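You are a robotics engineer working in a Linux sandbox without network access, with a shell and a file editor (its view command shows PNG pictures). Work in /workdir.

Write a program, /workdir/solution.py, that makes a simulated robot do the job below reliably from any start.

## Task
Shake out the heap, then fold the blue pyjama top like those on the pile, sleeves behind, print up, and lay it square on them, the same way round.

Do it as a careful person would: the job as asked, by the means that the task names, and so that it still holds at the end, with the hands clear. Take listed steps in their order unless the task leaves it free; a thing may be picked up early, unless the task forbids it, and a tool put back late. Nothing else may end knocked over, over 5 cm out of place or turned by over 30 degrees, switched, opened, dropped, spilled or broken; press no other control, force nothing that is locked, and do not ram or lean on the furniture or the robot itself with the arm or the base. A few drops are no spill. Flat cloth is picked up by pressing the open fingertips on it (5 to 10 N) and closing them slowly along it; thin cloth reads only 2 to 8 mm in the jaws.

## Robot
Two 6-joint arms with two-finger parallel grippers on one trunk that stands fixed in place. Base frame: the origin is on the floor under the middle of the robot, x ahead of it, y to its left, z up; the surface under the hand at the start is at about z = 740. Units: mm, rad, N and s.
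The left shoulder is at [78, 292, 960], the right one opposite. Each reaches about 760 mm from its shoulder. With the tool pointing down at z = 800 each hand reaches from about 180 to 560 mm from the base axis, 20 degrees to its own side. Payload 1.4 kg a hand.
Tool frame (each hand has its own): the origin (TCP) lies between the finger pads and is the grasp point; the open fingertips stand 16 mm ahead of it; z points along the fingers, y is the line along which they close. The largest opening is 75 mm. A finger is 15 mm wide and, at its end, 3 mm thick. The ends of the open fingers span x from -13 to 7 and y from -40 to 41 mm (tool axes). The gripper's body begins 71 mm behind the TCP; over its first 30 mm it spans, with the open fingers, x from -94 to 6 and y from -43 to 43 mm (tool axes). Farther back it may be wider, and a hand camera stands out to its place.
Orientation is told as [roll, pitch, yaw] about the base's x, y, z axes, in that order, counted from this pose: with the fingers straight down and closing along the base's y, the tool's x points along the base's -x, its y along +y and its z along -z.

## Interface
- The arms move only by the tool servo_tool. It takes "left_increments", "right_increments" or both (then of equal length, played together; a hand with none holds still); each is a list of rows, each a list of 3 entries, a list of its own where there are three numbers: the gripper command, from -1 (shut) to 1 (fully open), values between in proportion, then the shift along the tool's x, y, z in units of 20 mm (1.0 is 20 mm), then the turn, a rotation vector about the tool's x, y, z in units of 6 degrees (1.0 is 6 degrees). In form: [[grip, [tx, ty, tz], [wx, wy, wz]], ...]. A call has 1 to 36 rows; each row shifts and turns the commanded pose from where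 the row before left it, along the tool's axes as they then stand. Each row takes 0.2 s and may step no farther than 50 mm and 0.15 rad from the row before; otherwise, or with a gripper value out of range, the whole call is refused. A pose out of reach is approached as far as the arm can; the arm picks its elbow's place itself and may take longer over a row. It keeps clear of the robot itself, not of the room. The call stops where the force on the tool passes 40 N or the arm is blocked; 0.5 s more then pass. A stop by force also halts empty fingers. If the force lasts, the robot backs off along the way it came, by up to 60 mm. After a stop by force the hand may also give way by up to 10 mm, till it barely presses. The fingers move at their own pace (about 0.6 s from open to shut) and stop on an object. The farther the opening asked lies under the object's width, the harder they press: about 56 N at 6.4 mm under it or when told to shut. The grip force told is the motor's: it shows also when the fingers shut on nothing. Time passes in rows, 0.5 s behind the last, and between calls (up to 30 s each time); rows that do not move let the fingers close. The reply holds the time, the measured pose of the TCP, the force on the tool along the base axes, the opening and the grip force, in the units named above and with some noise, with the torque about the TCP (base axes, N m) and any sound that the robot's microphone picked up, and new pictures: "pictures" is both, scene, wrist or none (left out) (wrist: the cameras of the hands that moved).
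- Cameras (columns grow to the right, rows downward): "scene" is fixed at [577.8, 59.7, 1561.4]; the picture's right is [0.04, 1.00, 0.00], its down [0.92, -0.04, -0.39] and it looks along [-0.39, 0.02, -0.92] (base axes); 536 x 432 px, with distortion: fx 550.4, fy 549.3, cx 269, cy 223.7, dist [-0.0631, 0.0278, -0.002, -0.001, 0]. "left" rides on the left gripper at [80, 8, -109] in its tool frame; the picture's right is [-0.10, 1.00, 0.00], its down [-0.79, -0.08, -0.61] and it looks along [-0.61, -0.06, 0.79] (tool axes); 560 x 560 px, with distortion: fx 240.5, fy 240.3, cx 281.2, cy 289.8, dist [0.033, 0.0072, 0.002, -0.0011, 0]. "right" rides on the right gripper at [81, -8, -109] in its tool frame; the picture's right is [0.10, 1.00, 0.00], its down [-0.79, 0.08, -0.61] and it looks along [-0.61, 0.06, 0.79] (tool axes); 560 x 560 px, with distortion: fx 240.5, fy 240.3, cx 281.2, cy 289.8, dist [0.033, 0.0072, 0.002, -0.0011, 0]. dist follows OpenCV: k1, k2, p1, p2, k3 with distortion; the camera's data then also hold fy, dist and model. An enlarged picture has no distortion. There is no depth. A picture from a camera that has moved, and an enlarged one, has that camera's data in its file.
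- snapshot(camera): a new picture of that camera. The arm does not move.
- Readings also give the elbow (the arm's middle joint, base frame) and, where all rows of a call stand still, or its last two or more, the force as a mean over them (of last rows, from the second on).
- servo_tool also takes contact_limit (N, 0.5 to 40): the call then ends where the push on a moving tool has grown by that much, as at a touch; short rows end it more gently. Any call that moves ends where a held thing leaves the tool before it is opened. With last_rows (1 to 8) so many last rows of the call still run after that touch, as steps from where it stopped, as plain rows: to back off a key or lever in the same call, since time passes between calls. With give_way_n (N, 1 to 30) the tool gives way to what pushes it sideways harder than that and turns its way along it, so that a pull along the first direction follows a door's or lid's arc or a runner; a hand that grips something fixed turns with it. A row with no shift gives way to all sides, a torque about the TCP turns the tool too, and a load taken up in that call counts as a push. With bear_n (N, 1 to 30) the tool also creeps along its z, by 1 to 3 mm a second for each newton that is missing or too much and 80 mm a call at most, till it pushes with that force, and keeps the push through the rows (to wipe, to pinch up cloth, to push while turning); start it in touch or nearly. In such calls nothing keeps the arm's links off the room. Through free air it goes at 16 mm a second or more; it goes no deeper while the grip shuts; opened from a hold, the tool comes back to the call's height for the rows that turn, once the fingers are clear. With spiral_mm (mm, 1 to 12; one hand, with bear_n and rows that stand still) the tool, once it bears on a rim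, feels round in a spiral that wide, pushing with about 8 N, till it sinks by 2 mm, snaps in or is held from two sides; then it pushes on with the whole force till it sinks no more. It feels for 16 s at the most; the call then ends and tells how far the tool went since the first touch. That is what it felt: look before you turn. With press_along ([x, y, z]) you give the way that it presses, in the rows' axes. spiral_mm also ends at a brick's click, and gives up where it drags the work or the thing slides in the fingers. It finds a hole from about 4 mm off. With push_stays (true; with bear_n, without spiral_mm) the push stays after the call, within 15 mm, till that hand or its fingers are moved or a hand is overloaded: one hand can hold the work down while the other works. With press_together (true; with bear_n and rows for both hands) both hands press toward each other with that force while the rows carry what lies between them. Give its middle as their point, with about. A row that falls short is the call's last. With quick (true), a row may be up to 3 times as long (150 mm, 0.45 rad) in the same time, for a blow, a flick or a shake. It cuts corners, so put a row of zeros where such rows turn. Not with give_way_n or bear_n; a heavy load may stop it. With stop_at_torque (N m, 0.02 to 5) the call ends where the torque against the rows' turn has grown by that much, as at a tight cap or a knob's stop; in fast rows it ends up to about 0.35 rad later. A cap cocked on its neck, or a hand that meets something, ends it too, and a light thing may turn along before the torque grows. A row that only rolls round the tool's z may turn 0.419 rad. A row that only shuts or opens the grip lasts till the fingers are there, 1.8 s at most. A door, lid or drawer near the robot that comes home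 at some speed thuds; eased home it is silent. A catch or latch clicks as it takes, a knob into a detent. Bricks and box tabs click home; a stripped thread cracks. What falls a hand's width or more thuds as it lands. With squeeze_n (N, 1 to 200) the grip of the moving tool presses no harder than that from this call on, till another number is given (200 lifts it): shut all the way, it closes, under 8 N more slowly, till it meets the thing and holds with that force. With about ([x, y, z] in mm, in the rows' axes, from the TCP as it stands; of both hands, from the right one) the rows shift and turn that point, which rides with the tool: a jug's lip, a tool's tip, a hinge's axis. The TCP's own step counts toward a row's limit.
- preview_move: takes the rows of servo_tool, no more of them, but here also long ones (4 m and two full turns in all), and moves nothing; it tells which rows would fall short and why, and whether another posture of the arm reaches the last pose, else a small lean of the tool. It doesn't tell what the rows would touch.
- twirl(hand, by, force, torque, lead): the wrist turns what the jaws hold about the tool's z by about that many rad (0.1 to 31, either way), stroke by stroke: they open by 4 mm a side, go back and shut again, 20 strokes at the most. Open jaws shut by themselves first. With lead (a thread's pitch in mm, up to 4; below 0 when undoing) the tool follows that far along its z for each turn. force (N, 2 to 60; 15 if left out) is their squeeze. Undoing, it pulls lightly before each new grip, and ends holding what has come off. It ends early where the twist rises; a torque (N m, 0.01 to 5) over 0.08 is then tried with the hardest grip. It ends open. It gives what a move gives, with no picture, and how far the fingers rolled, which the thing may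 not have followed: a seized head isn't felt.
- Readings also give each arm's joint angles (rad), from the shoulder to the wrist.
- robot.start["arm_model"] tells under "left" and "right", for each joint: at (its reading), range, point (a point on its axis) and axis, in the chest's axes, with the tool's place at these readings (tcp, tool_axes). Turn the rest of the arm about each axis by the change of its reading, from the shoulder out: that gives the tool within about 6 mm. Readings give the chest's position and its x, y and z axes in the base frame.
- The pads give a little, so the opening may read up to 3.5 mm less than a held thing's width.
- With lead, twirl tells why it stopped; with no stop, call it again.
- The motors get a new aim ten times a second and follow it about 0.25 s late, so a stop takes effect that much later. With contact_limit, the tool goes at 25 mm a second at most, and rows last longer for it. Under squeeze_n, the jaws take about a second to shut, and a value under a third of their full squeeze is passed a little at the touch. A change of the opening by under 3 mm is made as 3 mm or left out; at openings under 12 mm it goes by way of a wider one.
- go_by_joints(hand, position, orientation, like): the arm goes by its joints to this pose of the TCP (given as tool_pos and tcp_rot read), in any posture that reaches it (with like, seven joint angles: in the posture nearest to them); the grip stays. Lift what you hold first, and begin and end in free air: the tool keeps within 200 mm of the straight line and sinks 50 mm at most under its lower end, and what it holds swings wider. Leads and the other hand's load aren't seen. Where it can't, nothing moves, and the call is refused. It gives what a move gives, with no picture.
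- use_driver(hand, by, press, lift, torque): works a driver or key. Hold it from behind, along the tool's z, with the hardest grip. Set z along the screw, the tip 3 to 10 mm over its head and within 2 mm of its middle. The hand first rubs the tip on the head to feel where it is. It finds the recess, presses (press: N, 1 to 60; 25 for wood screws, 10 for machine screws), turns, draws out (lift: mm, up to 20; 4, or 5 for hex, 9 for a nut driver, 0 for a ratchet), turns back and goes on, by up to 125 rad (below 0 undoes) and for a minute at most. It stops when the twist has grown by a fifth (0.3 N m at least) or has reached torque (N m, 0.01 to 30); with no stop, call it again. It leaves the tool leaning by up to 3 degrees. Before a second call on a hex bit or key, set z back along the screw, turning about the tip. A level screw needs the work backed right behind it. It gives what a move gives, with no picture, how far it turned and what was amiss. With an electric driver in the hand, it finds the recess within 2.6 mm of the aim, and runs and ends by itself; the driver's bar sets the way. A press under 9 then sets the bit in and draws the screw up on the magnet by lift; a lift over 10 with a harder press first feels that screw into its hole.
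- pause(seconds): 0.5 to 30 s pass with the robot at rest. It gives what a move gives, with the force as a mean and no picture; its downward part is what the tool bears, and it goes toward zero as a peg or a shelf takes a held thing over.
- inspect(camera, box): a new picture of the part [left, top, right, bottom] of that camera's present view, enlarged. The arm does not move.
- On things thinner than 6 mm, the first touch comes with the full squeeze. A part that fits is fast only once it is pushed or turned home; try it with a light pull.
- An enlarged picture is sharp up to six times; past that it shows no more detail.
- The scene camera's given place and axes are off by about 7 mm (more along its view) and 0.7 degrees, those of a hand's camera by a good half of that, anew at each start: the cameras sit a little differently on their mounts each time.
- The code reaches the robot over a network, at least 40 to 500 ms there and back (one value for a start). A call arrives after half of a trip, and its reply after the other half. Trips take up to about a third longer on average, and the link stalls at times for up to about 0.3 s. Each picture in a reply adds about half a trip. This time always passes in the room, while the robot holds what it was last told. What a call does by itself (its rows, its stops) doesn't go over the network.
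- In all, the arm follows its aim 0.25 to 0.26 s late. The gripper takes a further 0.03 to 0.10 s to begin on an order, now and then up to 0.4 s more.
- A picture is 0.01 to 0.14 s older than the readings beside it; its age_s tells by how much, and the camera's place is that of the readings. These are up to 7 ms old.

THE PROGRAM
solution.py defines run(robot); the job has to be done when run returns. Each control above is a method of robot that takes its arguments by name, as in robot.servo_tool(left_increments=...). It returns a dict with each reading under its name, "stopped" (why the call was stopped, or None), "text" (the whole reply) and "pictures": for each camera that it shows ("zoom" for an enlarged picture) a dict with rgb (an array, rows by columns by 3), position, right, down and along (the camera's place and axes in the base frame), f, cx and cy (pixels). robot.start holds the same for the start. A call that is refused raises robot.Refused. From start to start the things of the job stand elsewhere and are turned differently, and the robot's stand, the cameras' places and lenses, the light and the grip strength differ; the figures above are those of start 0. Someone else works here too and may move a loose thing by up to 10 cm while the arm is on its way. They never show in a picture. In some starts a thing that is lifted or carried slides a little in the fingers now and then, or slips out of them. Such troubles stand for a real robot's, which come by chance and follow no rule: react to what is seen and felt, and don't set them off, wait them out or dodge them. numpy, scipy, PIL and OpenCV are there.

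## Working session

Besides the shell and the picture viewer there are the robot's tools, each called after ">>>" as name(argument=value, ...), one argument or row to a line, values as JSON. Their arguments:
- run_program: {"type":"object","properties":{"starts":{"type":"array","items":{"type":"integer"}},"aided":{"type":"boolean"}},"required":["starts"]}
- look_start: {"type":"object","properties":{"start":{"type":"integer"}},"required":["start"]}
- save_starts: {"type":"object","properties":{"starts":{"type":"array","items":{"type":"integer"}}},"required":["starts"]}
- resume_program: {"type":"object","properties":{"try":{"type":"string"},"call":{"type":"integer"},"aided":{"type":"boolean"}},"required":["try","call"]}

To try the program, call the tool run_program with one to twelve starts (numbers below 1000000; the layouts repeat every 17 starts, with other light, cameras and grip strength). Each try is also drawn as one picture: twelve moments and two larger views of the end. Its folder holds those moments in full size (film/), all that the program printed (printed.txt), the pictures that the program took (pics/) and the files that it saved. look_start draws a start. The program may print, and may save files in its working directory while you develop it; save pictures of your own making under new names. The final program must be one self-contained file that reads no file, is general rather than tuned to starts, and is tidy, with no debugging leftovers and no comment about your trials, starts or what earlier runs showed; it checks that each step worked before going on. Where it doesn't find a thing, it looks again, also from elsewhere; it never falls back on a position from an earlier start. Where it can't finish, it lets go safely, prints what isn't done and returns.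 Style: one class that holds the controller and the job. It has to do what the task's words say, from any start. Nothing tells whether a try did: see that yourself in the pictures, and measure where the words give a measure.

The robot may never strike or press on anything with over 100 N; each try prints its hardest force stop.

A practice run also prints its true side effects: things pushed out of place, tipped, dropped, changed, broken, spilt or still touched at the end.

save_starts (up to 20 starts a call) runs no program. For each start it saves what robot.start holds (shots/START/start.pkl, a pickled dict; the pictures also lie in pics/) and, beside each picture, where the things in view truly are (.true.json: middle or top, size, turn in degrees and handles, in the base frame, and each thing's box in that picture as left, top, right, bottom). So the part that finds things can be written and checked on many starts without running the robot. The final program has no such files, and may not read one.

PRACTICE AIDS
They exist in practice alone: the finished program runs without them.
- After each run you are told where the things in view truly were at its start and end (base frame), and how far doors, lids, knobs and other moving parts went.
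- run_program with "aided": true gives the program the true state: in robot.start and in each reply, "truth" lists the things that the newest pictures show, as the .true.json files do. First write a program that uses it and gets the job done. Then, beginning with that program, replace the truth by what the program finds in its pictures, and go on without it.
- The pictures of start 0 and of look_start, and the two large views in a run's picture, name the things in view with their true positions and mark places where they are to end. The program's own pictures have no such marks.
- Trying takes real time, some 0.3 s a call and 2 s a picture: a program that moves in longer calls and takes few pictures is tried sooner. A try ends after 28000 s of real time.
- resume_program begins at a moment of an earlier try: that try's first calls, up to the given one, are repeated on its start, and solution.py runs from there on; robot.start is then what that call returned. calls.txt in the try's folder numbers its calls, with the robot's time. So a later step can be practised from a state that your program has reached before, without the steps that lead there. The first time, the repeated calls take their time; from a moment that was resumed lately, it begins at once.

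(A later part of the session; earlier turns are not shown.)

```bash
cd /workdir; export OMP_NUM_THREADS=1; for k in 2 7 16 1 9 11; do echo "== $k"; grep -v '^t ' runs/024_start$k/log.txt | tail -6 | cut -c1-330; done; python3 dev/st.py 024 '3,5,11,14,15,8,6' 'flap,flat,hem,pile:-1,end,push:-1' 2.3 6
```

```text
== 2
2 {}
EXC AttributeError("'Exp' object has no attribute 'down'") [('run', 1305), ('work', 1247), ('survey', 796), ('see_pile', 1291)]
== 7
7 {'HEM_INSET': (18, 20), 'HEM_CLOSING': 0, 'HEM_OPENING': 32}
EXC Unfinished('the pile is not to be seen') [('run', 1305), ('work', 1247), ('survey', 796), ('search', 810)]
== 16
16 {}
EXC AttributeError("'Exp' object has no attribute 'down'") [('run', 1305), ('work', 1247), ('survey', 796), ('see_pile', 1291)]
== 1
1 {}
EXC AttributeError("'Exp' object has no attribute 'down'") [('run', 1305), ('work', 1247), ('survey', 796), ('see_pile', 1291)]
== 9
shift left [-3.  2.] [-2.2  1.1] 0.97
shift right [-10.   8.] [-11.    5.1] 0.99
missed ['right']
missed ['right']
missed ['right']
EXC Setback('a pinch finds no cloth') [('run', 1305), ('work', 1249), ('shake_out', 1282), ('shake_out', 1130), ('pinch', 752)]
== 11
PILE true [ 456. -610.] 27.0 seen [ 1.6 -5.1] 1 green [-3.1  0.5] -2.0
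PILE true [ 482. -212.] -41.0 seen [7.2 0.3] 1 green [-10.6   0. ] -1.0
PILE true [ 484. -207.] -41.0 seen [ 5.1 -0.5] 0 green [-11.4  -0.6] -2.0
PILE true [ 484. -207.] -41.0 seen [ 8.  -0.3] 0 green [-11.4  -0.6] -2.0
PILE true [ 484. -207.] -41.0 seen [ 7.1 -0.4] -1 green [-11.4  -0.6] -2.0
EXC Unfinished('the pile does not come within reach of both hands') [('run', 1305), ('work', 1251), ('fetch_pile', 982)]
```

View /workdir/tmp/a.png

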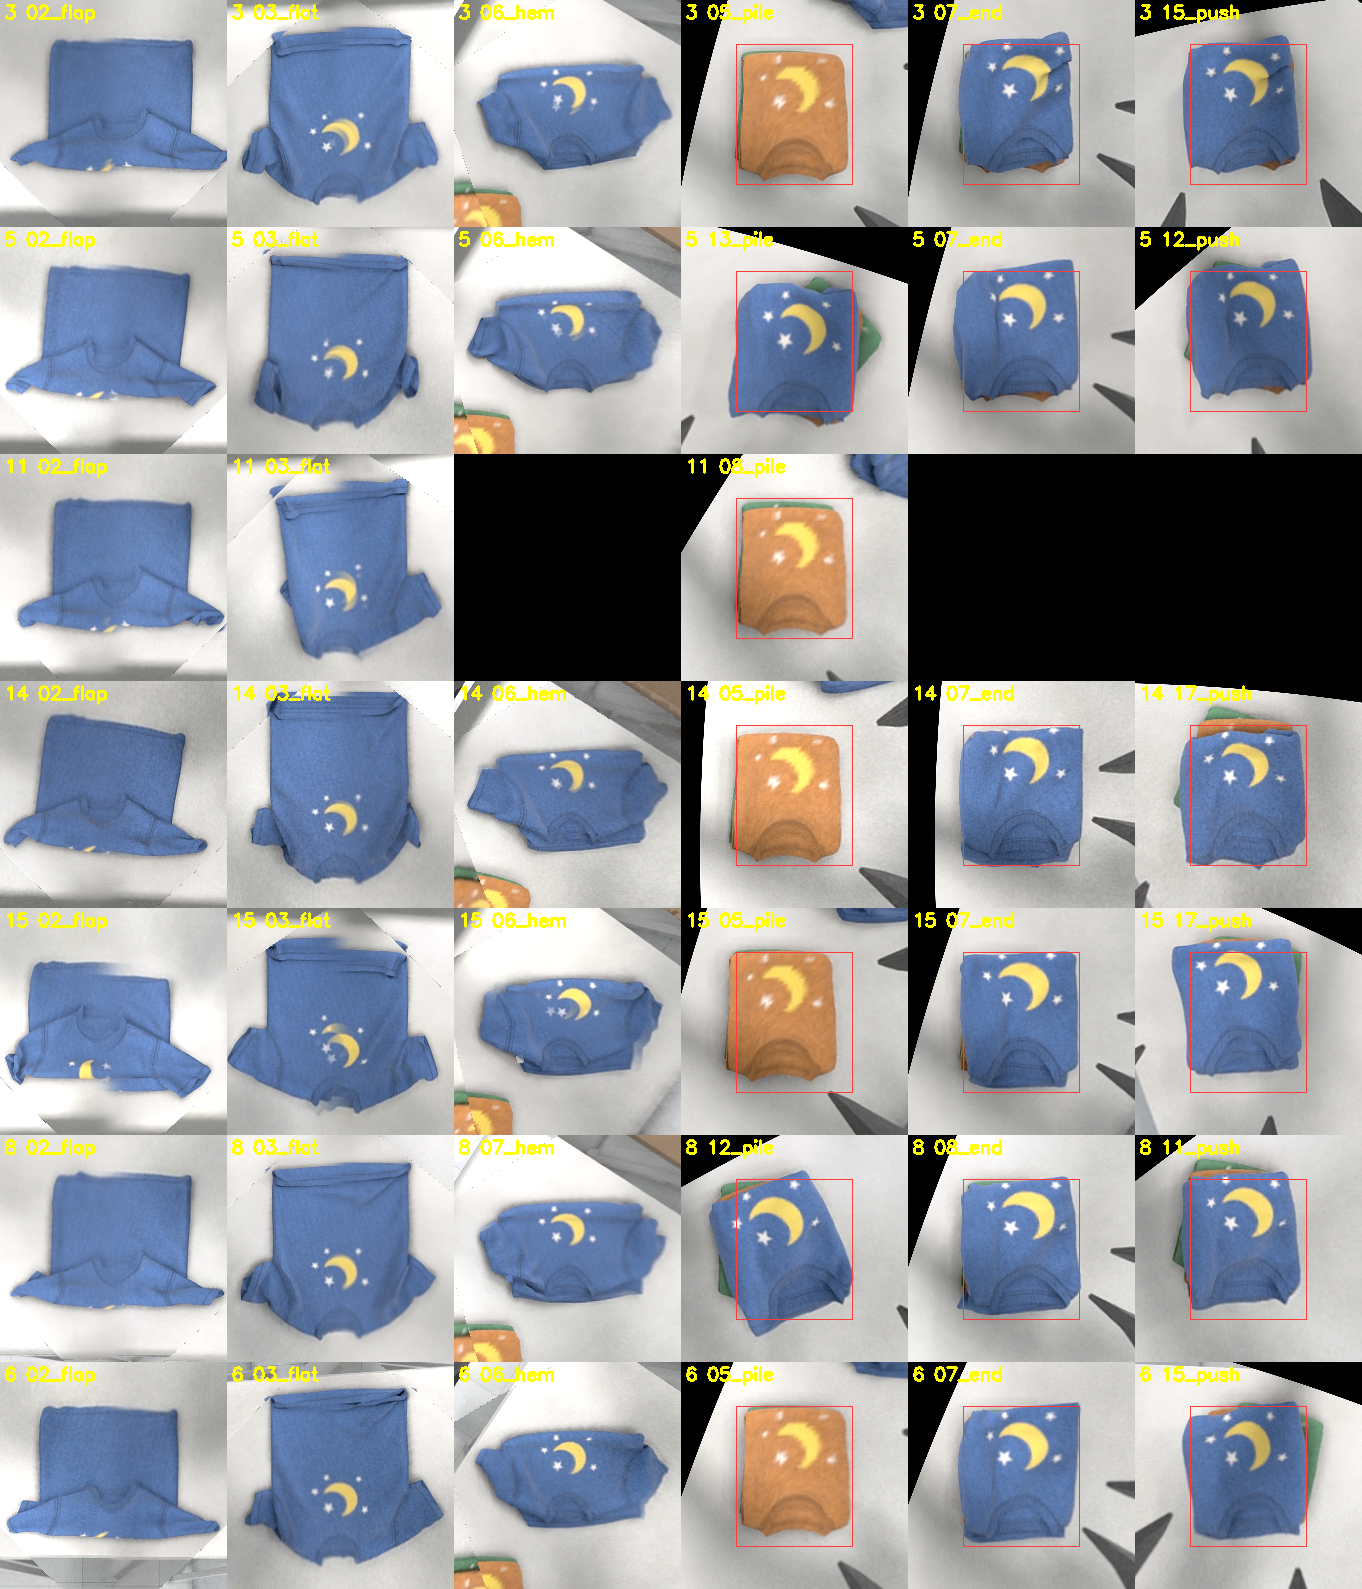

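```bash
cd /workdir; for k in 3 8; do echo "== $k"; sed -n '/^RESULT/,$p' runs/024_start$k/log.txt | grep -v '^score\|^pile at' | sed 's/real [0-9]* *//; s/ g[0-9.]*$//' | cut -c1-210 | head -60; done
```

```text
== 3
RESULT [-132. -100.] [94. 82.] area 35224
SCORE corners [[77, -92], [74, 84], [-130, 61], [-114, -84]] neck [78.  6.] top 832.0 own [[52, -22], [54, -42], [-13, 6], [-9, -60]]
t 196.9 | r [ 425 -228 1029] e[1 2 1] F[-4 -2 -2]
PILE true [ 480. -213.] -59.0 seen [-7.5 -2. ] 0 green [-4.5 -5.5] -1.0
push to [ 445.7 -166.1] -69
t 201.4 | r [ 538 -351  857] e[-2  3  6] F[-5  1  1]
t 203.0 | r [ 538 -351  775] e[1 2 8] F[-2  2  2]
t 205.4 | r [ 476 -286  762] e[ 9 -4  7] F[-1  0  1]
t 207.3 | r [ 486 -308  867] e[  1   4 -12] F[10 -2 -2]
t 210.7 | r [ 389 -186 1029] e[ 5  2 -2] F[4 1 2]
PILE true [ 451. -163.] -68.0 seen [-8.7  0.2] 0 green [ 3.9 -3.7] -2.0
push to [ 423.1 -310.6] -76
t 215.2 | r [456  16 857] e[-1 -2  5] F[2 1 0]
t 216.8 | r [456  16 775] e[ 1  2 10] F[0 0 2]
t 220.2 | r [ 462 -174  761] e[ 1 12 -5] F[4 4 0]
t 222.1 | r [ 455 -151  867] e[ -1  -1 -11] F[-1  0 -3]
t 226.1 | r [ 393 -310 1019] e[ 3  0 -8] F[2 0 0]
PILE true [ 441. -284.] -78.0 seen [-6.4 -2.4] 1 green [6.5 1.7] -2.0
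push to [ 418.8 -436.1] -72
t 230.6 | r [ 442 -115  857] e[-4 -2  4] F[2 2 1]
t 232.3 | r [ 442 -115  775] e[0 2 7] F[-2 -1  2]
t 235.9 | r [ 420 -306  763] e[-3  4 -7] F[ 2  2 -3]
t 237.7 | r [ 414 -282  867] e[ 0  1 -9] F[ 1  0 -3]
t 242.2 | r [ 377 -420 1024] e[ 3 -2 -6] F[ 3  0 -1]
PILE true [ 448. -414.] -69.0 seen [-8.8 -1.2] 2 green [ 6.2 -3.4] -2.0
push to [ 481.5 -376. ] -44
t 245.5 | r [ 346 -550  854] e[ 1 -1  5] F[0 0 2]
t 247.1 | r [ 346 -550  772] e[ 2 -3  6] F[ 0 -1  1]
t 249.9 | r [ 463 -514  761] e[-2 -5 12] F[-5  1  4]
t 251.8 | r [ 442 -528  864] e[ -2   3 -10] F[ 1  0 -3]
t 254.4 | r [ 422 -365 1029] e[ 1  1 -7] F[ 2 -1 -1]
PILE true [ 483. -386.] -45.0 seen [-9.  -9.3] 4 green [ 0.7 -7.8] -4.0
push to [ 418.5 -494.3] -30
t 257.9 | r [ 528 -257  856] e[-2 -3  7] F[-6 -2 -1]
t 259.6 | r [ 528 -257  774] e[ 4  0 10] F[0 0 1]
t 261.5 ['stopped in row 6 (right hand): the force on the tool passed its limit at 40 N (the readings are from after the stop); the commanded pose is now the measured one'] | r [ 440 -388  761] e[67 94 -4] F[ 1
t 263.9 | r [ 454 -368  867] e[ -3   3 -10] F[ 0  0 -2]
t 267.3 | r [ 366 -466 1029] e[ 3 -4 -5] F[3 1 2]
PILE true [ 442. -460.] -18.0 seen [ -7.6 -13.9] 4 green [ 3.2 -0. ] -5.0
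push to [ 381.6 -519.3] -32
t 271.8 | r [ 552 -361  857] e[-5 -2  5] F[-11  -1   0]
t 273.4 | r [ 552 -361  775] e[ 3 -1  9] F[0 0 2]
t 276.1 ['stopped in row 10 (right hand): the force on the tool passed its limit at 40 N (the readings are from after the stop); the commanded pose is now the measured one'] | r [ 508 -477  762] e[12 29 -4] F[-
t 277.9 | r [ 518 -454  867] e[ -1   3 -15] F[-5  1 -3]
t 281.8 | r [ 345 -494 1024] e[ 1 -3 -3] F[ 3 -1  0]
PILE true [ 413. -498.] -39.0 seen [ -8.1 -11.8] 5 green [0.9 2. ] -4.0
push to [ 378.7 -516.2] -34
t 285.8 | r [ 504 -408  857] e[-5 -3  6] F[-5  0  0]
t 287.4 | r [ 504 -408  775] e[ 0 -3 10] F[-1  1  1]
t 289.4 | r [ 464 -450  761] e[13  4  7] F[7 1 2]
t 291.3 | r [ 478 -429  867] e[-3 -6 -9] F[ 0 -1 -2]
t 294.9 | r [ 342 -491 1024] e[ 3 -5 -2] F[ 2 -2  1]
PILE true [ 399. -511.] -39.0 seen [ -9.6 -12.8] 4 green [-0.5  2.2] -3.0
t 297.4 | r [ 290 -300 1090] e[ 2 -5  3] F[ 2 -2  2]
== 8
RESULT [-116.  -98.] [106.  94.] area 37328
SCORE corners [[98, -105], [98, 87], [-119, 62], [-109, -85]] neck [86.  8.] top 822.0 own [[86, -10], [98, -90], [5, 22], [-15, -35]]
t 192.2 | r [ 438 -227 1029] e[-1 -2  0] F[-3 -2 -3]
PILE true [ 510. -214.] -53.0 seen [ -6.1 -11.5] 5 green [-8.6  0.2] -2.0
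push to [ 527.5 -238.2] -35
t 197.6 | r [ 337 -149  857] e[-2 -2 -4] F[2 1 0]
t 199.0 | r [ 337 -149  775] e[0 2 2] F[1 0 2]
t 201.2 | r [ 386 -227  766] e[6 6 5] F[1 4 2]
t 202.8 | r [ 368 -210  867] e[-1 -4 -6] F[ 2  1 -3]
t 207.2 | r [ 452 -248 1034] e[-1 -1  0] F[-5  0 -3]
PILE true [ 546. -228.] -38.0 seen [ -8.1 -12.1] 3 green [-9.7  2.6] -2.0
push to [ 545.4 -205. ] -20
t 210.1 | r [ 523 -405  854] e[-1 -1  6] F[-1  2  1]
t 211.5 | r [ 523 -405  772] e[ 1 -2  5] F[0 0 1]
t 213.7 | r [ 587 -338  761] e[ 2 -5  4] F[-7  1  0]
t 215.3 | r [ 575 -361  864] e[ -4   1 -14] F[-6  3 -2]
t 217.7 | r [ 471 -220 1034] e[  1  -2 -10] F[-3 -2 -4]
t 219.5 | r [ 393 -237 1121] e[-4  0 -3] F[2 0 3]
PILE true [ 550. -208.] -20.0 seen [ -9.5 -11.9] 4 green [-4.4 -2.6] -11.0
push to [ 494.6 -101.3] 15
t 223.3 | r [ 589 -382  854] e[-4  0  2] F[-6  4  0]
t 224.7 | r [ 589 -382  772] e[ 0 -2  7] F[1 0 2]
t 227.7 | r [ 603 -188  760] e[  9 -10  13] F[-6 -2  3]
t 229.3 | r [ 602 -213  864] e[ -2  -2 -16] F[10  1 -1]
t 232.4 | r [ 426 -133 1034] e[ 4  0 -6] F[6 2 2]
t 234.1 | r [ 376 -172 1117] e[ 2  2 -5] F[2 1 0]
t 235.8 | r [ 432 -152 1034] e[-4  0 -1] F[-5 -1 -2]
EXC Unfinished('the pile cannot be made out') [('run', 1305), ('work', 1254), ('return_pile', 1087), ('see_pile', 1290), ('see_pile', 851)]
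```

```bash
cd /workdir; for k in 5 14 15 6; do echo "== $k"; sed -n '/^RESULT/,$p' runs/024_start$k/log.txt | egrep '^PILE|^push to|^EXC|stopped|force' | sed 's/real [0-9]* *//; s/ g[0-9.]*$//' | cut -c1-170 ; done; grep -h 'SCORE\|^RESULT\|pile offsets' runs/024_start*/log.txt | cut -c1-150
```

```text
== 5
PILE true [ 482. -225.] -60.0 seen [-20.1   2.5] 5 green [-5.  -0.6] -2.0
push to [ 447.3 -168.6] -67
PILE true [ 462. -181.] -72.0 seen [-21.3  -1.5] 6 green [4.4 3.8] -2.0
push to [ 436.  -317.8] -74
PILE true [ 459. -307.] -80.0 seen [-16.7  -1.4] 5 green [-6.1 11.2] -1.0
push to [ 442.  -449.2] -69
PILE true [ 474. -440.] -73.0 seen [-17.4   1.9] 4 green [-6.3 10.3] -3.0
push to [ 509.4 -393.7] -46
PILE true [ 503. -412.] -46.0 seen [-16.6   1.1] 4 green [ -6.1 -13.5] -17.0
push to [ 460.1 -475. ] -13
EXC Unfinished('the pile cannot be made out') [('run', 1305), ('work', 1254), ('return_pile', 1087), ('see_pile', 1290), ('see_pile', 851)]
== 14
PILE true [ 480. -212.] -71.0 seen [ 9.5 -7.4] -1 green [ 1.2 -2.5] 0.0
push to [ 442.2 -377.3] -79
t 185.1 ['stopped in row 7 (right hand): the force on the tool passed its limit at 40 N (the readings are from after the stop); the commanded pose is now the measured one
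t 186.5 ['stopped in row 4 (right hand): the force on the tool passed its limit at 40 N (the readings are from after the stop); the commanded pose is now the measured one
PILE true [ 459. -329.] -77.0 seen [12.9 -6.3] -1 green [-8.1  4.9] -1.0
push to [ 434.  -500.4] -73
PILE true [ 461. -489.] -90.0 seen [11.3 -8.6] 0 green [-8.  0.] 360.0
push to [ 423.4 -552.2] -92
PILE true [ 447. -530.] 257.0 seen [13.  -7.2] -1 green [-7.1 -4.7] -1.0
push to [ 347.8 -672.6] -99
t 221.1 ['stopped in row 12 (right hand): the force on the tool passed its limit at 40 N (the readings are from after the stop); the commanded pose is now the measured on
PILE true [ 395. -645.] 248.0 seen [13.  -6.6] -2 green [-7.1  1.5] -1.0
push to [ 364.6 -696.7] -103
PILE true [ 381. -692.] 263.0 seen [  7.2 -10.1] -1 green [-4.2 -6.6] -1.0
push to [ 369.7 -712.8] -92
PILE true [ 383. -700.] 266.0 seen [  6.4 -11.6] -1 green [-3.7 -4.3] -1.0
push to [ 383.3 -706. ] -89
PILE true [ 387. -701.] -90.0 seen [  6.6 -11. ] 0 green [-4. -4.] 357.0
push to [ 468.  -649.3] -55
PILE true [ 446. -644.] -48.0 seen [ 2.8 -7.3] 0 green [ -0.7 -27.7] -19.0
push to [ 473.  -672.7] -34
PILE true [ 484. -664.] -31.0 seen [  3.7 -10.2] 0 green [ -1.2 -25.2] -18.0
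== 15
PILE true [ 520. -212.] -57.0 seen [ -8.  -18.4] 1 green [-4.4  0.5] -3.0
push to [ 486.3 -180.5] -70
PILE true [ 516. -194.] -65.0 seen [ -4.6 -17. ] 2 green [-0.4 -0.9] -1.0
push to [ 477.2 -155.9] -75
PILE true [ 504. -161.] -75.0 seen [ -4.  -19.1] 2 green [8.6 4.9] 0.0
push to [ 483.4 -281.1] -84
PILE true [ 500. -257.] 269.0 seen [  5.1 -17.7] 2 green [7.  2.1] 0.0
push to [ 431.9 -412.6] -83
PILE true [ 460. -390.] -89.0 seen [  0.9 -20.8] 3 green [9.1 2.8] 0.0
push to [ 397.3 -544.6] -80
PILE true [ 441. -521.] 268.0 seen [  3.9 -21.8] 2 green [3.  1.1] -1.0
push to [ 418.8 -570.4] -78
PILE true [ 446. -555.] -81.0 seen [ -1.5 -22.4] 3 green [5.5 9.3] -1.0
push to [ 486. -506.] -50
PILE true [ 495. -501.] -47.0 seen [-13.  -18.1] 4 green [  3.3 -12.6] -10.0
push to [ 404.4 -617.2] -14
t 302.3 ['stopped in row 12 (right hand): the force on the tool passed its limit at 40 N (the readings are from after the stop); the commanded pose is now the measured on
PILE true [ 443. -580.] -14.0 seen [-23.1 -12.4] 4 green [ 4.8 -7. ] -11.0
push to [ 377.4 -665.9] -14
PILE true [ 410. -648.] -20.0 seen [-21.8 -14.6] 4 green [6.5 5.6] -10.0
== 6
PILE true [ 490. -227.] -52.0 seen [-7.9  2.5] 5 green [-4.6  2.3] -2.0
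push to [ 518.2 -253.6] -36
PILE true [ 518. -249.] -44.0 seen [-4.4  3. ] -1 green [-6.3  3.6] -3.0
push to [ 535.1 -258.1] -35
PILE true [ 526. -251.] -37.0 seen [-4.2 -2.2] 4 green [-6.6  3.8] -5.0
push to [ 531.2 -195.8] -11
PILE true [ 529. -210.] -13.0 seen [-3.7 -1. ] 2 green [  1.3 -10. ] -16.0
push to [473.9 -99.2] 19
PILE true [ 477. -121.] 21.0 seen [-0.6 -2.8] 4 green [ -0.2 -25.6] -24.0
push to [ 473.9 -279.2] 13
PILE true [ 477. -268.] 6.0 seen [-3.6 -2.3] 5 green [6.1 0.4] -20.0
push to [ 432.7 -420.7] -1
t 251.3 ['stopped in row 9 (right hand): the force on the tool passed its limit at 40 N (the readings are from after the stop); the commanded pose is now the measured one
t 252.5 ['stopped in row 3 (right hand): the force on the tool passed its limit at 40 N (the readings are from after the stop); the commanded pose is now the measured one
PILE true [ 445. -388.] -1.0 seen [-3.7 -2.1] 3 green [ 6.7 18.1] -15.0
push to [ 441.3 -449.7] 5
PILE true [ 453. -467.] 2.0 seen [-3.9 -1.8] 5 green [ 5.5 14.8] -14.0
pile offsets [(array([-4., -4.]), 0.94), (array([3., 4.]), 0.98)]
RESULT [-108. -100.] [116.  98.] area 40836
SCORE corners [[111, -98], [115, 89], [-105, 80], [-96, -86]] neck [94.  3.] top 825.0 own [[106, 15], [91, -86], [11, 8], [-3, -39]]
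pile offsets [(array([ 0., 29.]), 0.97), (array([ 4., -1.]), 0.98)]
RESULT [-112.  -96.] [106.  90.] area 38028
SCORE corners [[101, -80], [107, 89], [-109, 79], [-106, -98]] neck [86. -1.] top 822.0 own [[101, 11], [76, -52], [-34, 14], [-1, -40]]
pile offsets [(array([-17.,   2.]), 0.96), (array([ 4., -3.]), 0.98)]
RESULT [-132. -100.] [94. 82.] area 35224
SCORE corners [[77, -92], [74, 84], [-130, 61], [-114, -84]] neck [78.  6.] top 832.0 own [[52, -22], [54, -42], [-13, 6], [-9, -60]]
pile offsets [(array([-10.,  -8.]), 0.95), (array([5., 3.]), 0.98)]
RESULT [-130. -108.] [94. 90.] area 38656
SCORE corners [[95, -81], [78, 90], [-138, 73], [-100, -98]] neck [82.  9.] top 820.0 own [[64, 6], [70, -66], [4, -16], [-19, -39]]
pile offsets [(array([-3., -1.]), 0.97), (array([4., 0.]), 0.98)]
RESULT [-118. -100.] [106.  92.] area 38052
SCORE corners [[108, -87], [101, 77], [-121, 72], [-109, -85]] neck [90. -0.] top 829.0 own [[69, -24], [74, -74], [-12, 6], [-23, -38]]
pile offsets [(array([-4., -5.]), 0.95), (array([4., 3.]), 0.98)]
RESULT [-116.  -98.] [106.  94.] area 37328
SCORE corners [[98, -105], [98, 87], [-119, 62], [-109, -85]] neck [86.  8.] top 822.0 own [[86, -10], [98, -90], [5, 22], [-15, -35]]
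```

```bash
cd /workdir && wc -l dev/*.py && cat dev/a_geom.py dev/b_arm.py
```

```text
   214 dev/a_geom.py
   178 dev/b_arm.py
   189 dev/base.py
   164 dev/c_eye.py
    96 dev/d_map.py
   132 dev/e_hand.py
     5 dev/exp10.py
   151 dev/f_room.py
    57 dev/fake.py
    54 dev/fitcal.py
    26 dev/fitcal2.py
    45 dev/fitcal3.py
    41 dev/fitgap.py
   155 dev/g_pile.py
   165 dev/h_job.py
    48 dev/kin.py
    58 dev/manh.py
    22 dev/off.py
    31 dev/probe3.py
    24 dev/push1.py
    38 dev/sfm.py
     9 dev/show.py
    20 dev/st.py
    19 dev/stage.py
    30 dev/vis.py
    52 dev/z_dev.py
  2023 total
"""Shakes out a crumpled pyjama top, folds it and lays it on the pile of folded ones.

Units are mm, degrees and N, in the robot's base frame. A pose is (position, rotation matrix) of a
hand's TCP. On the garment, s runs from the collar to the hem and t across it from its middle.
"""
import itertools

import cv2
import numpy as np
from scipy import ndimage
from scipy.optimize import least_squares
from scipy.spatial.transform import Rotation

HANDS = ("left", "right")
TABLE_Z = 740.0
PILE_Z = 782.0
PILE_HALF = np.array([114.5, 94.5])
PILE_GYRATION = 95.0  # of its friction on the table
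PRESS = lambda give: 26
DRAW_STEP = 22
MOON = np.array([165.0, -10.0])  # (s, t) of the middle of the print's moon
# The print as discs (s and t from there, radius): the moon, the bite out of it, and the stars.
PRINT_DISCS = [(-8.8, 11.2, 39.8), (-24.1, 30.3, 33.1), (-27, 37, 8), (-32, -46, 5), (10, 67, 5), (38, -31, 5), (42, 41, 5)]
# Poses (radius, azimuth, z, tilt, spin) of the left and right hand from which the room is first seen.
SURVEY = [((330, 8, 1030, 12, 30), (330, -10, 1030, 12, -30)), ((380, -35, 1060, 23, -30), (320, -55, 1060, 15, 30)),
          ((220, -25, 1110, 32), (220, 25, 1110, 32))]
# Ways (s, height, tilt) along which the hands lay the top down: by its cuffs, by its hem, and by its middle.
CUFF_LAY = [(660, 350, 60), (640, 295, 55), (545, 185, 40), (430, 75, 20), (345, 15, 5)]
HEM_LAY = [(715, 455, 70), (690, 415, 65), (600, 320, 55), (500, 215, 45), (400, 110, 30), (312, 14, 10)]
HALF_LAY = [(290, 250, 45), (260, 205, 45), (150, 140, 35), (50, 55, 25), (10, 12, 20)]
PILE_LAY = [(-70, 305, 30), (5, 250, 35), (103, 196, 45), (73, 194, 45), (-27, 98, 35), (-67, 34, 45), (-79, 16, 45)]
CUFF_INSETS, CUFF_CLOSING, CUFF_OPENING, CUFF_SPIN = [(-10, 0), (12, -12)], 48, 30, 30
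HEM_INSET, HEM_CLOSING, HEM_OPENING, HEM_TAUT = (8, 20), 90, 35, 10
HALF_LENGTH, MID_SKEW, MID_INSET, MID_OPENING, MID_TAUT = 217, 2.0, 20, 44, 15
SIDE_FOLD, SHOULDER_INSET, FOLD_INSET, LINE_OPENING, LINE_TAUT, LAY_FORWARD, OFFSET_GAIN = 94, 20, 18, 44, 15, 6, 1.0
UP = np.array([0.0, 0.0, 1.0])
FINGERS_DOWN = np.diag([-1.0, 1.0, -1.0])
FINGERTIPS = np.array([-3.0, 0.0, 16.0])
OPEN_TIP = np.array([5.1, 39.6, 16.0])
CAMERA = np.array([80.0, 0.0, -109.0])
WRIST_TO_TCP = np.array([44.0, 0.0, 166.3])
ARM_BASE = {"left": np.array([60.0, 300.0, 960.0]), "right": np.array([60.0, -300.0, 960.0])}
SHOULDER, UPPER_ARM, FOREARM, FOREARM_BEND, WRIST = 20.0, 264.0, 252.24, 0.24018, 73.9
JOINT_MIN = np.array([-2.58, -1.535, 0.6, -1.535, 0.035, -2.059])
JOINT_MAX = np.array([2.58, 2.059, 3.054, 1.535, 3.106, 2.059])
ARM_STIFFNESS = 65000.0  # N/mm downward, times the square of the reach
PLATFORM = np.array([262.0, 494.0, 935.0])
# Spheres that wrap an arm: link (upper arm, forearm, wrist, tool), x and z on it, radius, and how far the centre
# stays from the platform and from the table.
SPHERE_LINK, SPHERE_X, SPHERE_Z, SPHERE_RADIUS, PLATFORM_GAP, TABLE_GAP = np.array([
    [0, 190, 0, 40, 0, 0], [0, 266, 0, 55, 0, 0], [1, 68, 43, 52, 50, 50], [1, 122, 34, 38, 50, 50],
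    [1, 184, 12, 33, 45, 50], [1, 256, 0, 42, 50, 60], [2, 0, -78, 38, 22, 60], [2, 50, -82, 35, 22, 40],
    [2, 90, -88, 29, 22, 40], [3, -44, -130, 42, 22, 60], [3, -44, -90, 52, 22, 55], [3, -28, -55, 42, 22, 38],
    [3, -10, -25, 26, 22, 15], [3, 0, 0, 20, 22, -99], [3, 25, -115, 18, 22, 25], [3, 80, -109, 22, 22, 26]]).T


def turn(axis, degrees):
    """Rotation matrix about the x (0), y (1) or z (2) axis."""
    c, s = np.cos(np.radians(degrees)), np.sin(np.radians(degrees))
    i, j = (axis + 1) % 3, (axis + 2) % 3
    matrix = np.eye(3)
    matrix[i, i], matrix[i, j], matrix[j, i], matrix[j, j] = c, -s, s, c
    return matrix


def from_rotvec(vector):
    return Rotation.from_rotvec(vector).as_matrix()


def to_rotvec(matrix):
    return Rotation.from_matrix(matrix).as_rotvec()


def unit(degrees):
    return np.stack([np.cos(np.radians(degrees)), np.sin(np.radians(degrees))], axis=-1)


def bearing(vector):
    return np.degrees(np.arctan2(np.asarray(vector)[..., 1], np.asarray(vector)[..., 0]))


def wrap(degrees, period=360.0):
    return (degrees + period / 2) % period - period / 2


def at_height(xy, z):
    return np.array([xy[0], xy[1], z], float)


def attitude(heading, tilt, spin=0.0):
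    """Fingers that lean by tilt toward the heading; at no spin they close across the heading."""
    return turn(2, heading) @ turn(1, -tilt) @ turn(2, spin) @ FINGERS_DOWN


def joints_for(hand, pose):
    """Joint angles (rad) that give a pose; where the arm is too short, the elbow's lies far beyond its range."""
    position, rotation = pose[:2]
    wrist = position - rotation @ WRIST_TO_TCP - ARM_BASE[hand]
    pan = np.arctan2(wrist[1], wrist[0])
    into_plane = turn(2, -np.degrees(pan))
    fingers, wrist = into_plane @ rotation[:, 2], into_plane @ wrist
    side, pitch = np.arcsin(np.clip(fingers[1], -1, 1)), np.arctan2(fingers[0], -fingers[2])
    u, v = wrist[0] - SHOULDER - WRIST * np.sin(pitch), wrist[2] + WRIST * np.cos(pitch)
    span = np.hypot(u, v)
    cosine = (UPPER_ARM ** 2 + span ** 2 - FOREARM ** 2) / (2 * UPPER_ARM * span)
    upper = np.arctan2(v, u) + np.arccos(np.clip(cosine, -1, 1))
    fore = np.arctan2(v - UPPER_ARM * np.sin(upper), u - UPPER_ARM * np.cos(upper)) - FOREARM_BEND
    lacking = max(span - UPPER_ARM - FOREARM, 0) / 50
    roll = (turn(1, -np.degrees(pitch)) @ turn(0, np.degrees(side))).T @ into_plane @ rotation @ FINGERS_DOWN
    return np.array([pan, np.pi / 2 - upper, upper - fore - lacking, np.pi / 2 + fore - pitch, np.pi / 2 + side,
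                     np.arctan2(roll[1, 0], roll[0, 0])])


def pose_for(hand, joints):
    upper = np.pi / 2 - joints[1]
    fore = upper - joints[2] + FOREARM_BEND
    pitch = np.pi - joints[1] - joints[2] - joints[3]
    wrist = np.array([SHOULDER + UPPER_ARM * np.cos(upper) + FOREARM * np.cos(fore) + WRIST * np.sin(pitch), 0.0,
                      UPPER_ARM * np.sin(upper) + FOREARM * np.sin(fore) - WRIST * np.cos(pitch)])
    pan = turn(2, np.degrees(joints[0]))
    rotation = (pan @ turn(1, -np.degrees(pitch)) @ turn(0, np.degrees(joints[4]) - 90)
                @ turn(2, np.degrees(joints[5])) @ FINGERS_DOWN)
    return ARM_BASE[hand] + pan @ wrist + rotation @ WRIST_TO_TCP, rotation


def spheres(hand, pose, joints):
    """Centres of the spheres that wrap an arm."""
    upper = np.pi / 2 - joints[1]
    slopes = np.exp(1j * np.array([upper, upper - joints[2] + FOREARM_BEND, np.pi - joints[1:4].sum()]))
    starts = SHOULDER + np.cumsum([0, UPPER_ARM * slopes[0], FOREARM * slopes[1]])
    on_arm = SPHERE_LINK < 3
    link = SPHERE_LINK[on_arm]
    flat = starts[link] + slopes[link] * (SPHERE_X + 1j * SPHERE_Z)[on_arm]
    arm = ARM_BASE[hand] + np.array([flat.real * np.cos(joints[0]), flat.real * np.sin(joints[0]), flat.imag]).T
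    return np.vstack([arm, pose[0] + np.array([SPHERE_X, SPHERE_Z]).T[~on_arm] @ pose[1][:, ::2].T])


def sphere_gaps(left, right):
    return np.linalg.norm(left[:, None] - right, axis=2) - SPHERE_RADIUS[:, None] - SPHERE_RADIUS


def gap_between(poses):
    """The free space between the two arms at {hand: pose}."""
    return float(sphere_gaps(*(spheres(hand, poses[hand], joints_for(hand, poses[hand])) for hand in HANDS)).min())


def tips_of(pose):
    return pose[0] + pose[1] @ FINGERTIPS


def on_tips(point, rotation):
    """The pose whose lowest fingertip edge is at a point."""
    return np.array(point, float) - rotation @ FINGERTIPS + UP * 9 * abs(rotation[2, 0]), rotation


def raised(pose, height):
    return pose[0] + UP * height, pose[1]


def backed(pose, distance):
    return pose[0] - distance * pose[1][:, 2], pose[1]


def azimuth(hand, point):
    return bearing(np.asarray(point)[..., :2] - ARM_BASE[hand][:2])


def radial_pose(hand, radius, azimuth, z, tilt, spin=0.0):
    return at_height(ARM_BASE[hand][:2] + radius * unit(azimuth), z), attitude(azimuth, tilt, spin)


def off_platform(xy):
    """How far points lie beside the robot's platform, seen from above."""
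    beyond = np.abs(xy) - PLATFORM[:2]
    return np.linalg.norm(np.maximum(beyond, 0), axis=-1) + np.minimum(beyond.max(axis=-1), 0)


class Unfinished(Exception):
    """The job cannot go on; the message tells why."""


class Setback(Exception):
    """A step did not work, and the top has to be spread out anew; the message tells why."""


class Frame:
    """Plane coordinates (s, t) with their origin and the heading of s in the base frame, and a grid on them."""

    def __init__(self, origin, heading, s_range=(-400, 400), t_range=(-400, 400), cell=2.0):
        self.origin, self.heading, self.cell = np.array(origin[:2], float), heading, cell
        self.s, self.t = np.arange(*s_range, cell), np.arange(*t_range, cell)
        self.shape = len(self.s), len(self.t)

    def xy(self, s, t):
        return self.origin + np.multiply.outer(s, unit(self.heading)) + np.multiply.outer(t, unit(self.heading + 90))

    def st(self, xy):
        return (np.asarray(xy)[..., :2] - self.origin) @ np.array([unit(self.heading), unit(self.heading + 90)]).T

    def moved(self, s, t, degrees=0.0):
        return Frame(self.xy(s, t), self.heading + degrees)

    def grid(self, s_range, t_range, cell=2.0):
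        return Frame(self.origin, self.heading, s_range, t_range, cell)

    def points(self, z):
        return np.dstack([self.xy(*np.meshgrid(self.s, self.t, indexing="ij")), np.full(self.shape, z)])

    def cells(self, mask):
        """The (s, t) of a mask's cells."""
        return np.c_[self.s[rows], self.t[columns]]




class TopFolder:
    """The controller of both arms and their cameras, and the folding job."""

    def __init__(self, robot):
        self.robot = robot
        self.reply = robot.start
        self.wrist_error = {hand: np.zeros(6) for hand in HANDS}
        self.mount_error = {hand: np.zeros(3) for hand in HANDS}
        self.seat_error = {hand: np.zeros(3) for hand in HANDS}
        self.opening = {hand: float(self.reply[hand + "_finger_gap"]) for hand in HANDS}
        self.sent = {hand: self.read_pose(hand) for hand in HANDS}
        self.white = {}
        self.room_yaw = None
        self.table = None
        self.home = self.pile = None
        self.spread_at = self.halve_at = self.pile_at = None

    # ------------------------------------------------------------------ postures

    def read_pose(self, hand):
        rotation = Rotation.from_euler("xyz", self.reply[hand + "_tcp_rot"]).as_matrix() @ FINGERS_DOWN
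        return np.array(self.reply[hand + "_tool_pos"], float), rotation

    def shifted(self, hand, pose, sign):
        """Turns a pose as read into the true one (sign 1), or a true one into its reading (sign -1)."""
        joints = joints_for(hand, pose)
        return pose_for(hand, joints + sign * self.wrist_error[hand]) if joints[2] > FOREARM_BEND else pose[:2]

    def pose(self, hand):
        return self.shifted(hand, self.read_pose(hand), 1)

    def aim(self, hand):
        return self.shifted(hand, self.sent[hand], 1)

    def strains(self, poses, floor=TABLE_Z):
        """By how much poses (about mm) pass the margins kept from the joints' ends, the platform and the table.

        The second result tells how far the two arms come inside the margin between them.
        """
        own, centres = [], {}
        for hand, pose in poses.items():
            joints = joints_for(hand, pose)
            centres[hand] = spheres(hand, pose, joints)
            joints = joints - self.wrist_error[hand]
            beyond = np.abs(centres[hand][:, :2]) - PLATFORM[:2]
            clear = np.sqrt((np.maximum(beyond, 0) ** 2).sum(axis=1) + (centres[hand][:, 2] - PLATFORM[2]) ** 2)
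            clear += 0.6 * np.clip(beyond.max(axis=1), -60, 0)
            own += [(0.1 - np.minimum(joints - JOINT_MIN, JOINT_MAX - joints)) * 120, PLATFORM_GAP - clear,
                    TABLE_GAP + floor - centres[hand][:, 2]]
        mutual = 45 - sphere_gaps(centres["left"], centres["right"]).min(axis=1) if len(poses) == 2 else np.zeros(1)
        return np.maximum(np.concatenate(own), 0), np.maximum(mutual, 0)

    def arranged(self, points, wishes, guesses=None, twist=15.0, lean=25.0, level=1.0, floor=TABLE_Z, rises=(0,)):
        """Poses with the fingertips at points that fit the arms, turned as near to the wished rotations as can be.

        twist and lean tell by how many degrees they may readily differ; level, how far (sine) the closing line may
        slope. Gives the cost and the poses; the cost is infinite where they do not fit.
        """
        hands, guesses = list(points), guesses or wishes

        def poses_of(values):
            return {hand: on_tips(points[hand], from_rotvec(values[3 * index:][:3]) @ guesses[hand])
                    for index, hand in enumerate(hands)}

        def misfit(values):
            poses = poses_of(values)
            parts = [values / 1.2]
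            for rise in rises:
                own, mutual = self.strains({hand: raised(pose, rise) for hand, pose in poses.items()}, floor)
                parts += [own, mutual / 8]
            for hand, (_, rotation) in poses.items():
                turned = wrap(bearing(rotation[:, 1]) - bearing(wishes[hand][:, 1]))
                parts += [[turned / twist, rotation[2, 1] / level], (rotation - wishes[hand])[:, 2] / np.radians(lean)]
            return np.concatenate(parts)

        fit = least_squares(misfit, np.zeros(3 * len(hands)), x_scale=0.3, ftol=1e-3, xtol=1e-3, max_nfev=40)
        poses = poses_of(fit.x)
        own, mutual = self.strains(poses, floor)
        return (fit.cost if own.max() < 7 and mutual.max() < 38 else np.inf), poses

    def eased(self, hand, pose):
        """The pose, leant and turned as far as the arm needs to fit."""
        if self.strains({hand: pose})[0].max() < 7:
            return pose
        point = tips_of(pose) - UP * 9 * abs(pose[1][2, 0])
        cost, poses = self.arranged({hand: point}, {hand: pose[1]})
        if np.isinf(cost):
            raise Unfinished("a place is out of the %s arm's reach" % hand)
        return poses[hand]

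    # ------------------------------------------------------------------ moves

    def play(self, paths, **options):
        """Plays lists of (position, rotation, opening), one entry a row; tells whether all of it was done."""
        count = len(next(iter(paths.values())))
        if count > 36:
            return (self.play({hand: path[:count // 2] for hand, path in paths.items()}, **options)
                    and self.play({hand: path[count // 2:] for hand, path in paths.items()}, **options))
        ends, rows = {}, {}
        for hand, path in paths.items():
            position, rotation = self.sent[hand]
            rows[hand + "_increments"] = steps = []
            for entry in path:
                next_position, next_rotation = self.shifted(hand, entry, -1)
                steps.append([float(np.clip(entry[2] / 37.5 - 1, -1, 1)),
                              (rotation.T @ (next_position - position) / 20).tolist(),
                              (to_rotvec(rotation.T @ next_rotation) / np.radians(6)).tolist()])
                position, rotation = next_position, next_rotation
            ends[hand] = position, rotation
        self.reply = self.robot.servo_tool(**rows, **options)
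        done = not self.reply["stopped"] and "out of reach" not in self.reply["text"]
        for hand, path in paths.items():
            self.sent[hand] = ends[hand] if done else self.read_pose(hand)
            self.opening[hand] = path[-1][2]
        return done

    @staticmethod
    def between(hand, start, end, count, by_joints):
        shares = np.arange(1, count + 1) / count
        if by_joints:
            first, last = joints_for(hand, start), joints_for(hand, end)
            return [pose_for(hand, first + (last - first) * share) for share in shares]
        twist = to_rotvec(start[1].T @ end[1])
        return [(start[0] + (end[0] - start[0]) * share, start[1] @ from_rotvec(twist * share)) for share in shares]

    def rows_through(self, ways, step, by_joints=False, max_turn=0.135):
        """Cuts equally long lists of poses into rows that the hands can play together."""
        paths = {hand: [] for hand in ways}
        here = {hand: self.aim(hand) for hand in ways}
        for index in range(len(next(iter(ways.values())))):
            count = 1
            while True:
                legs = {hand: self.between(hand, here[hand], ways[hand][index], count, by_joints) for hand in ways}
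                need = max(max(np.linalg.norm(b[0] - a[0]) / step, np.linalg.norm(to_rotvec(a[1].T @ b[1])) / max_turn)
                           for hand, leg in legs.items() for a, b in zip([here[hand]] + leg, leg))
                if need <= 1:
                    break
                if count > 100:
                    raise Unfinished("there is no smooth way to a pose")
                count = max(count + 1, int(count * need))
            for hand, leg in legs.items():
                paths[hand] += [pose + (self.opening[hand],) for pose in leg]
                here[hand] = leg[-1]
        return paths

    def move(self, ways, step=45.0, by_joints=False, settle=0, **options):
        """Moves hands through poses ({hand: pose or list of poses}), then rests for some rows."""
        ways = {hand: [self.eased(hand, pose) for pose in (way if isinstance(way, list) else [way])]
                for hand, way in ways.items()}
        paths = self.rows_through(ways, step, by_joints, 0.4 if options.get("quick") else 0.135)
        return self.play({hand: path + path[-1:] * settle for hand, path in paths.items()}, **options)

    def least_gap(self, paths):
        """The least free space between the arms along paths; a hand that has none stands still."""
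        count = len(next(iter(paths.values())))
        return min(gap_between({hand: paths[hand][row] if hand in paths else self.aim(hand) for hand in HANDS})
                   for row in range(count))

    def travel(self, poses, **options):
        """Moves free hands to poses by their joints: together, or one after the other where that is safer."""
        ways = {hand: [self.eased(hand, pose)] for hand, pose in poses.items()}
        if len(poses) == 2:
            plans = [ways] + [{hand: (way if hand == first else [self.aim(hand)]) + way for hand, way in ways.items()}
                              for first in HANDS]
            ways = max(plans, key=lambda plan: min(self.least_gap(self.rows_through(plan, 45, True)), 45) // 5)
        return self.move(ways, by_joints=True, settle=1, **options)

    def jaws(self, hands, opening):
        return self.play({hand: [self.aim(hand) + (opening,)] for hand in hands})

    def holds(self, hand):
        return self.opening[hand] == 0 and 0.7 < self.reply[hand + "_finger_gap"] < 20

    def park(self, hand):
        self.travel({hand: radial_pose(hand, 230, 0, 1090, 25)})
```

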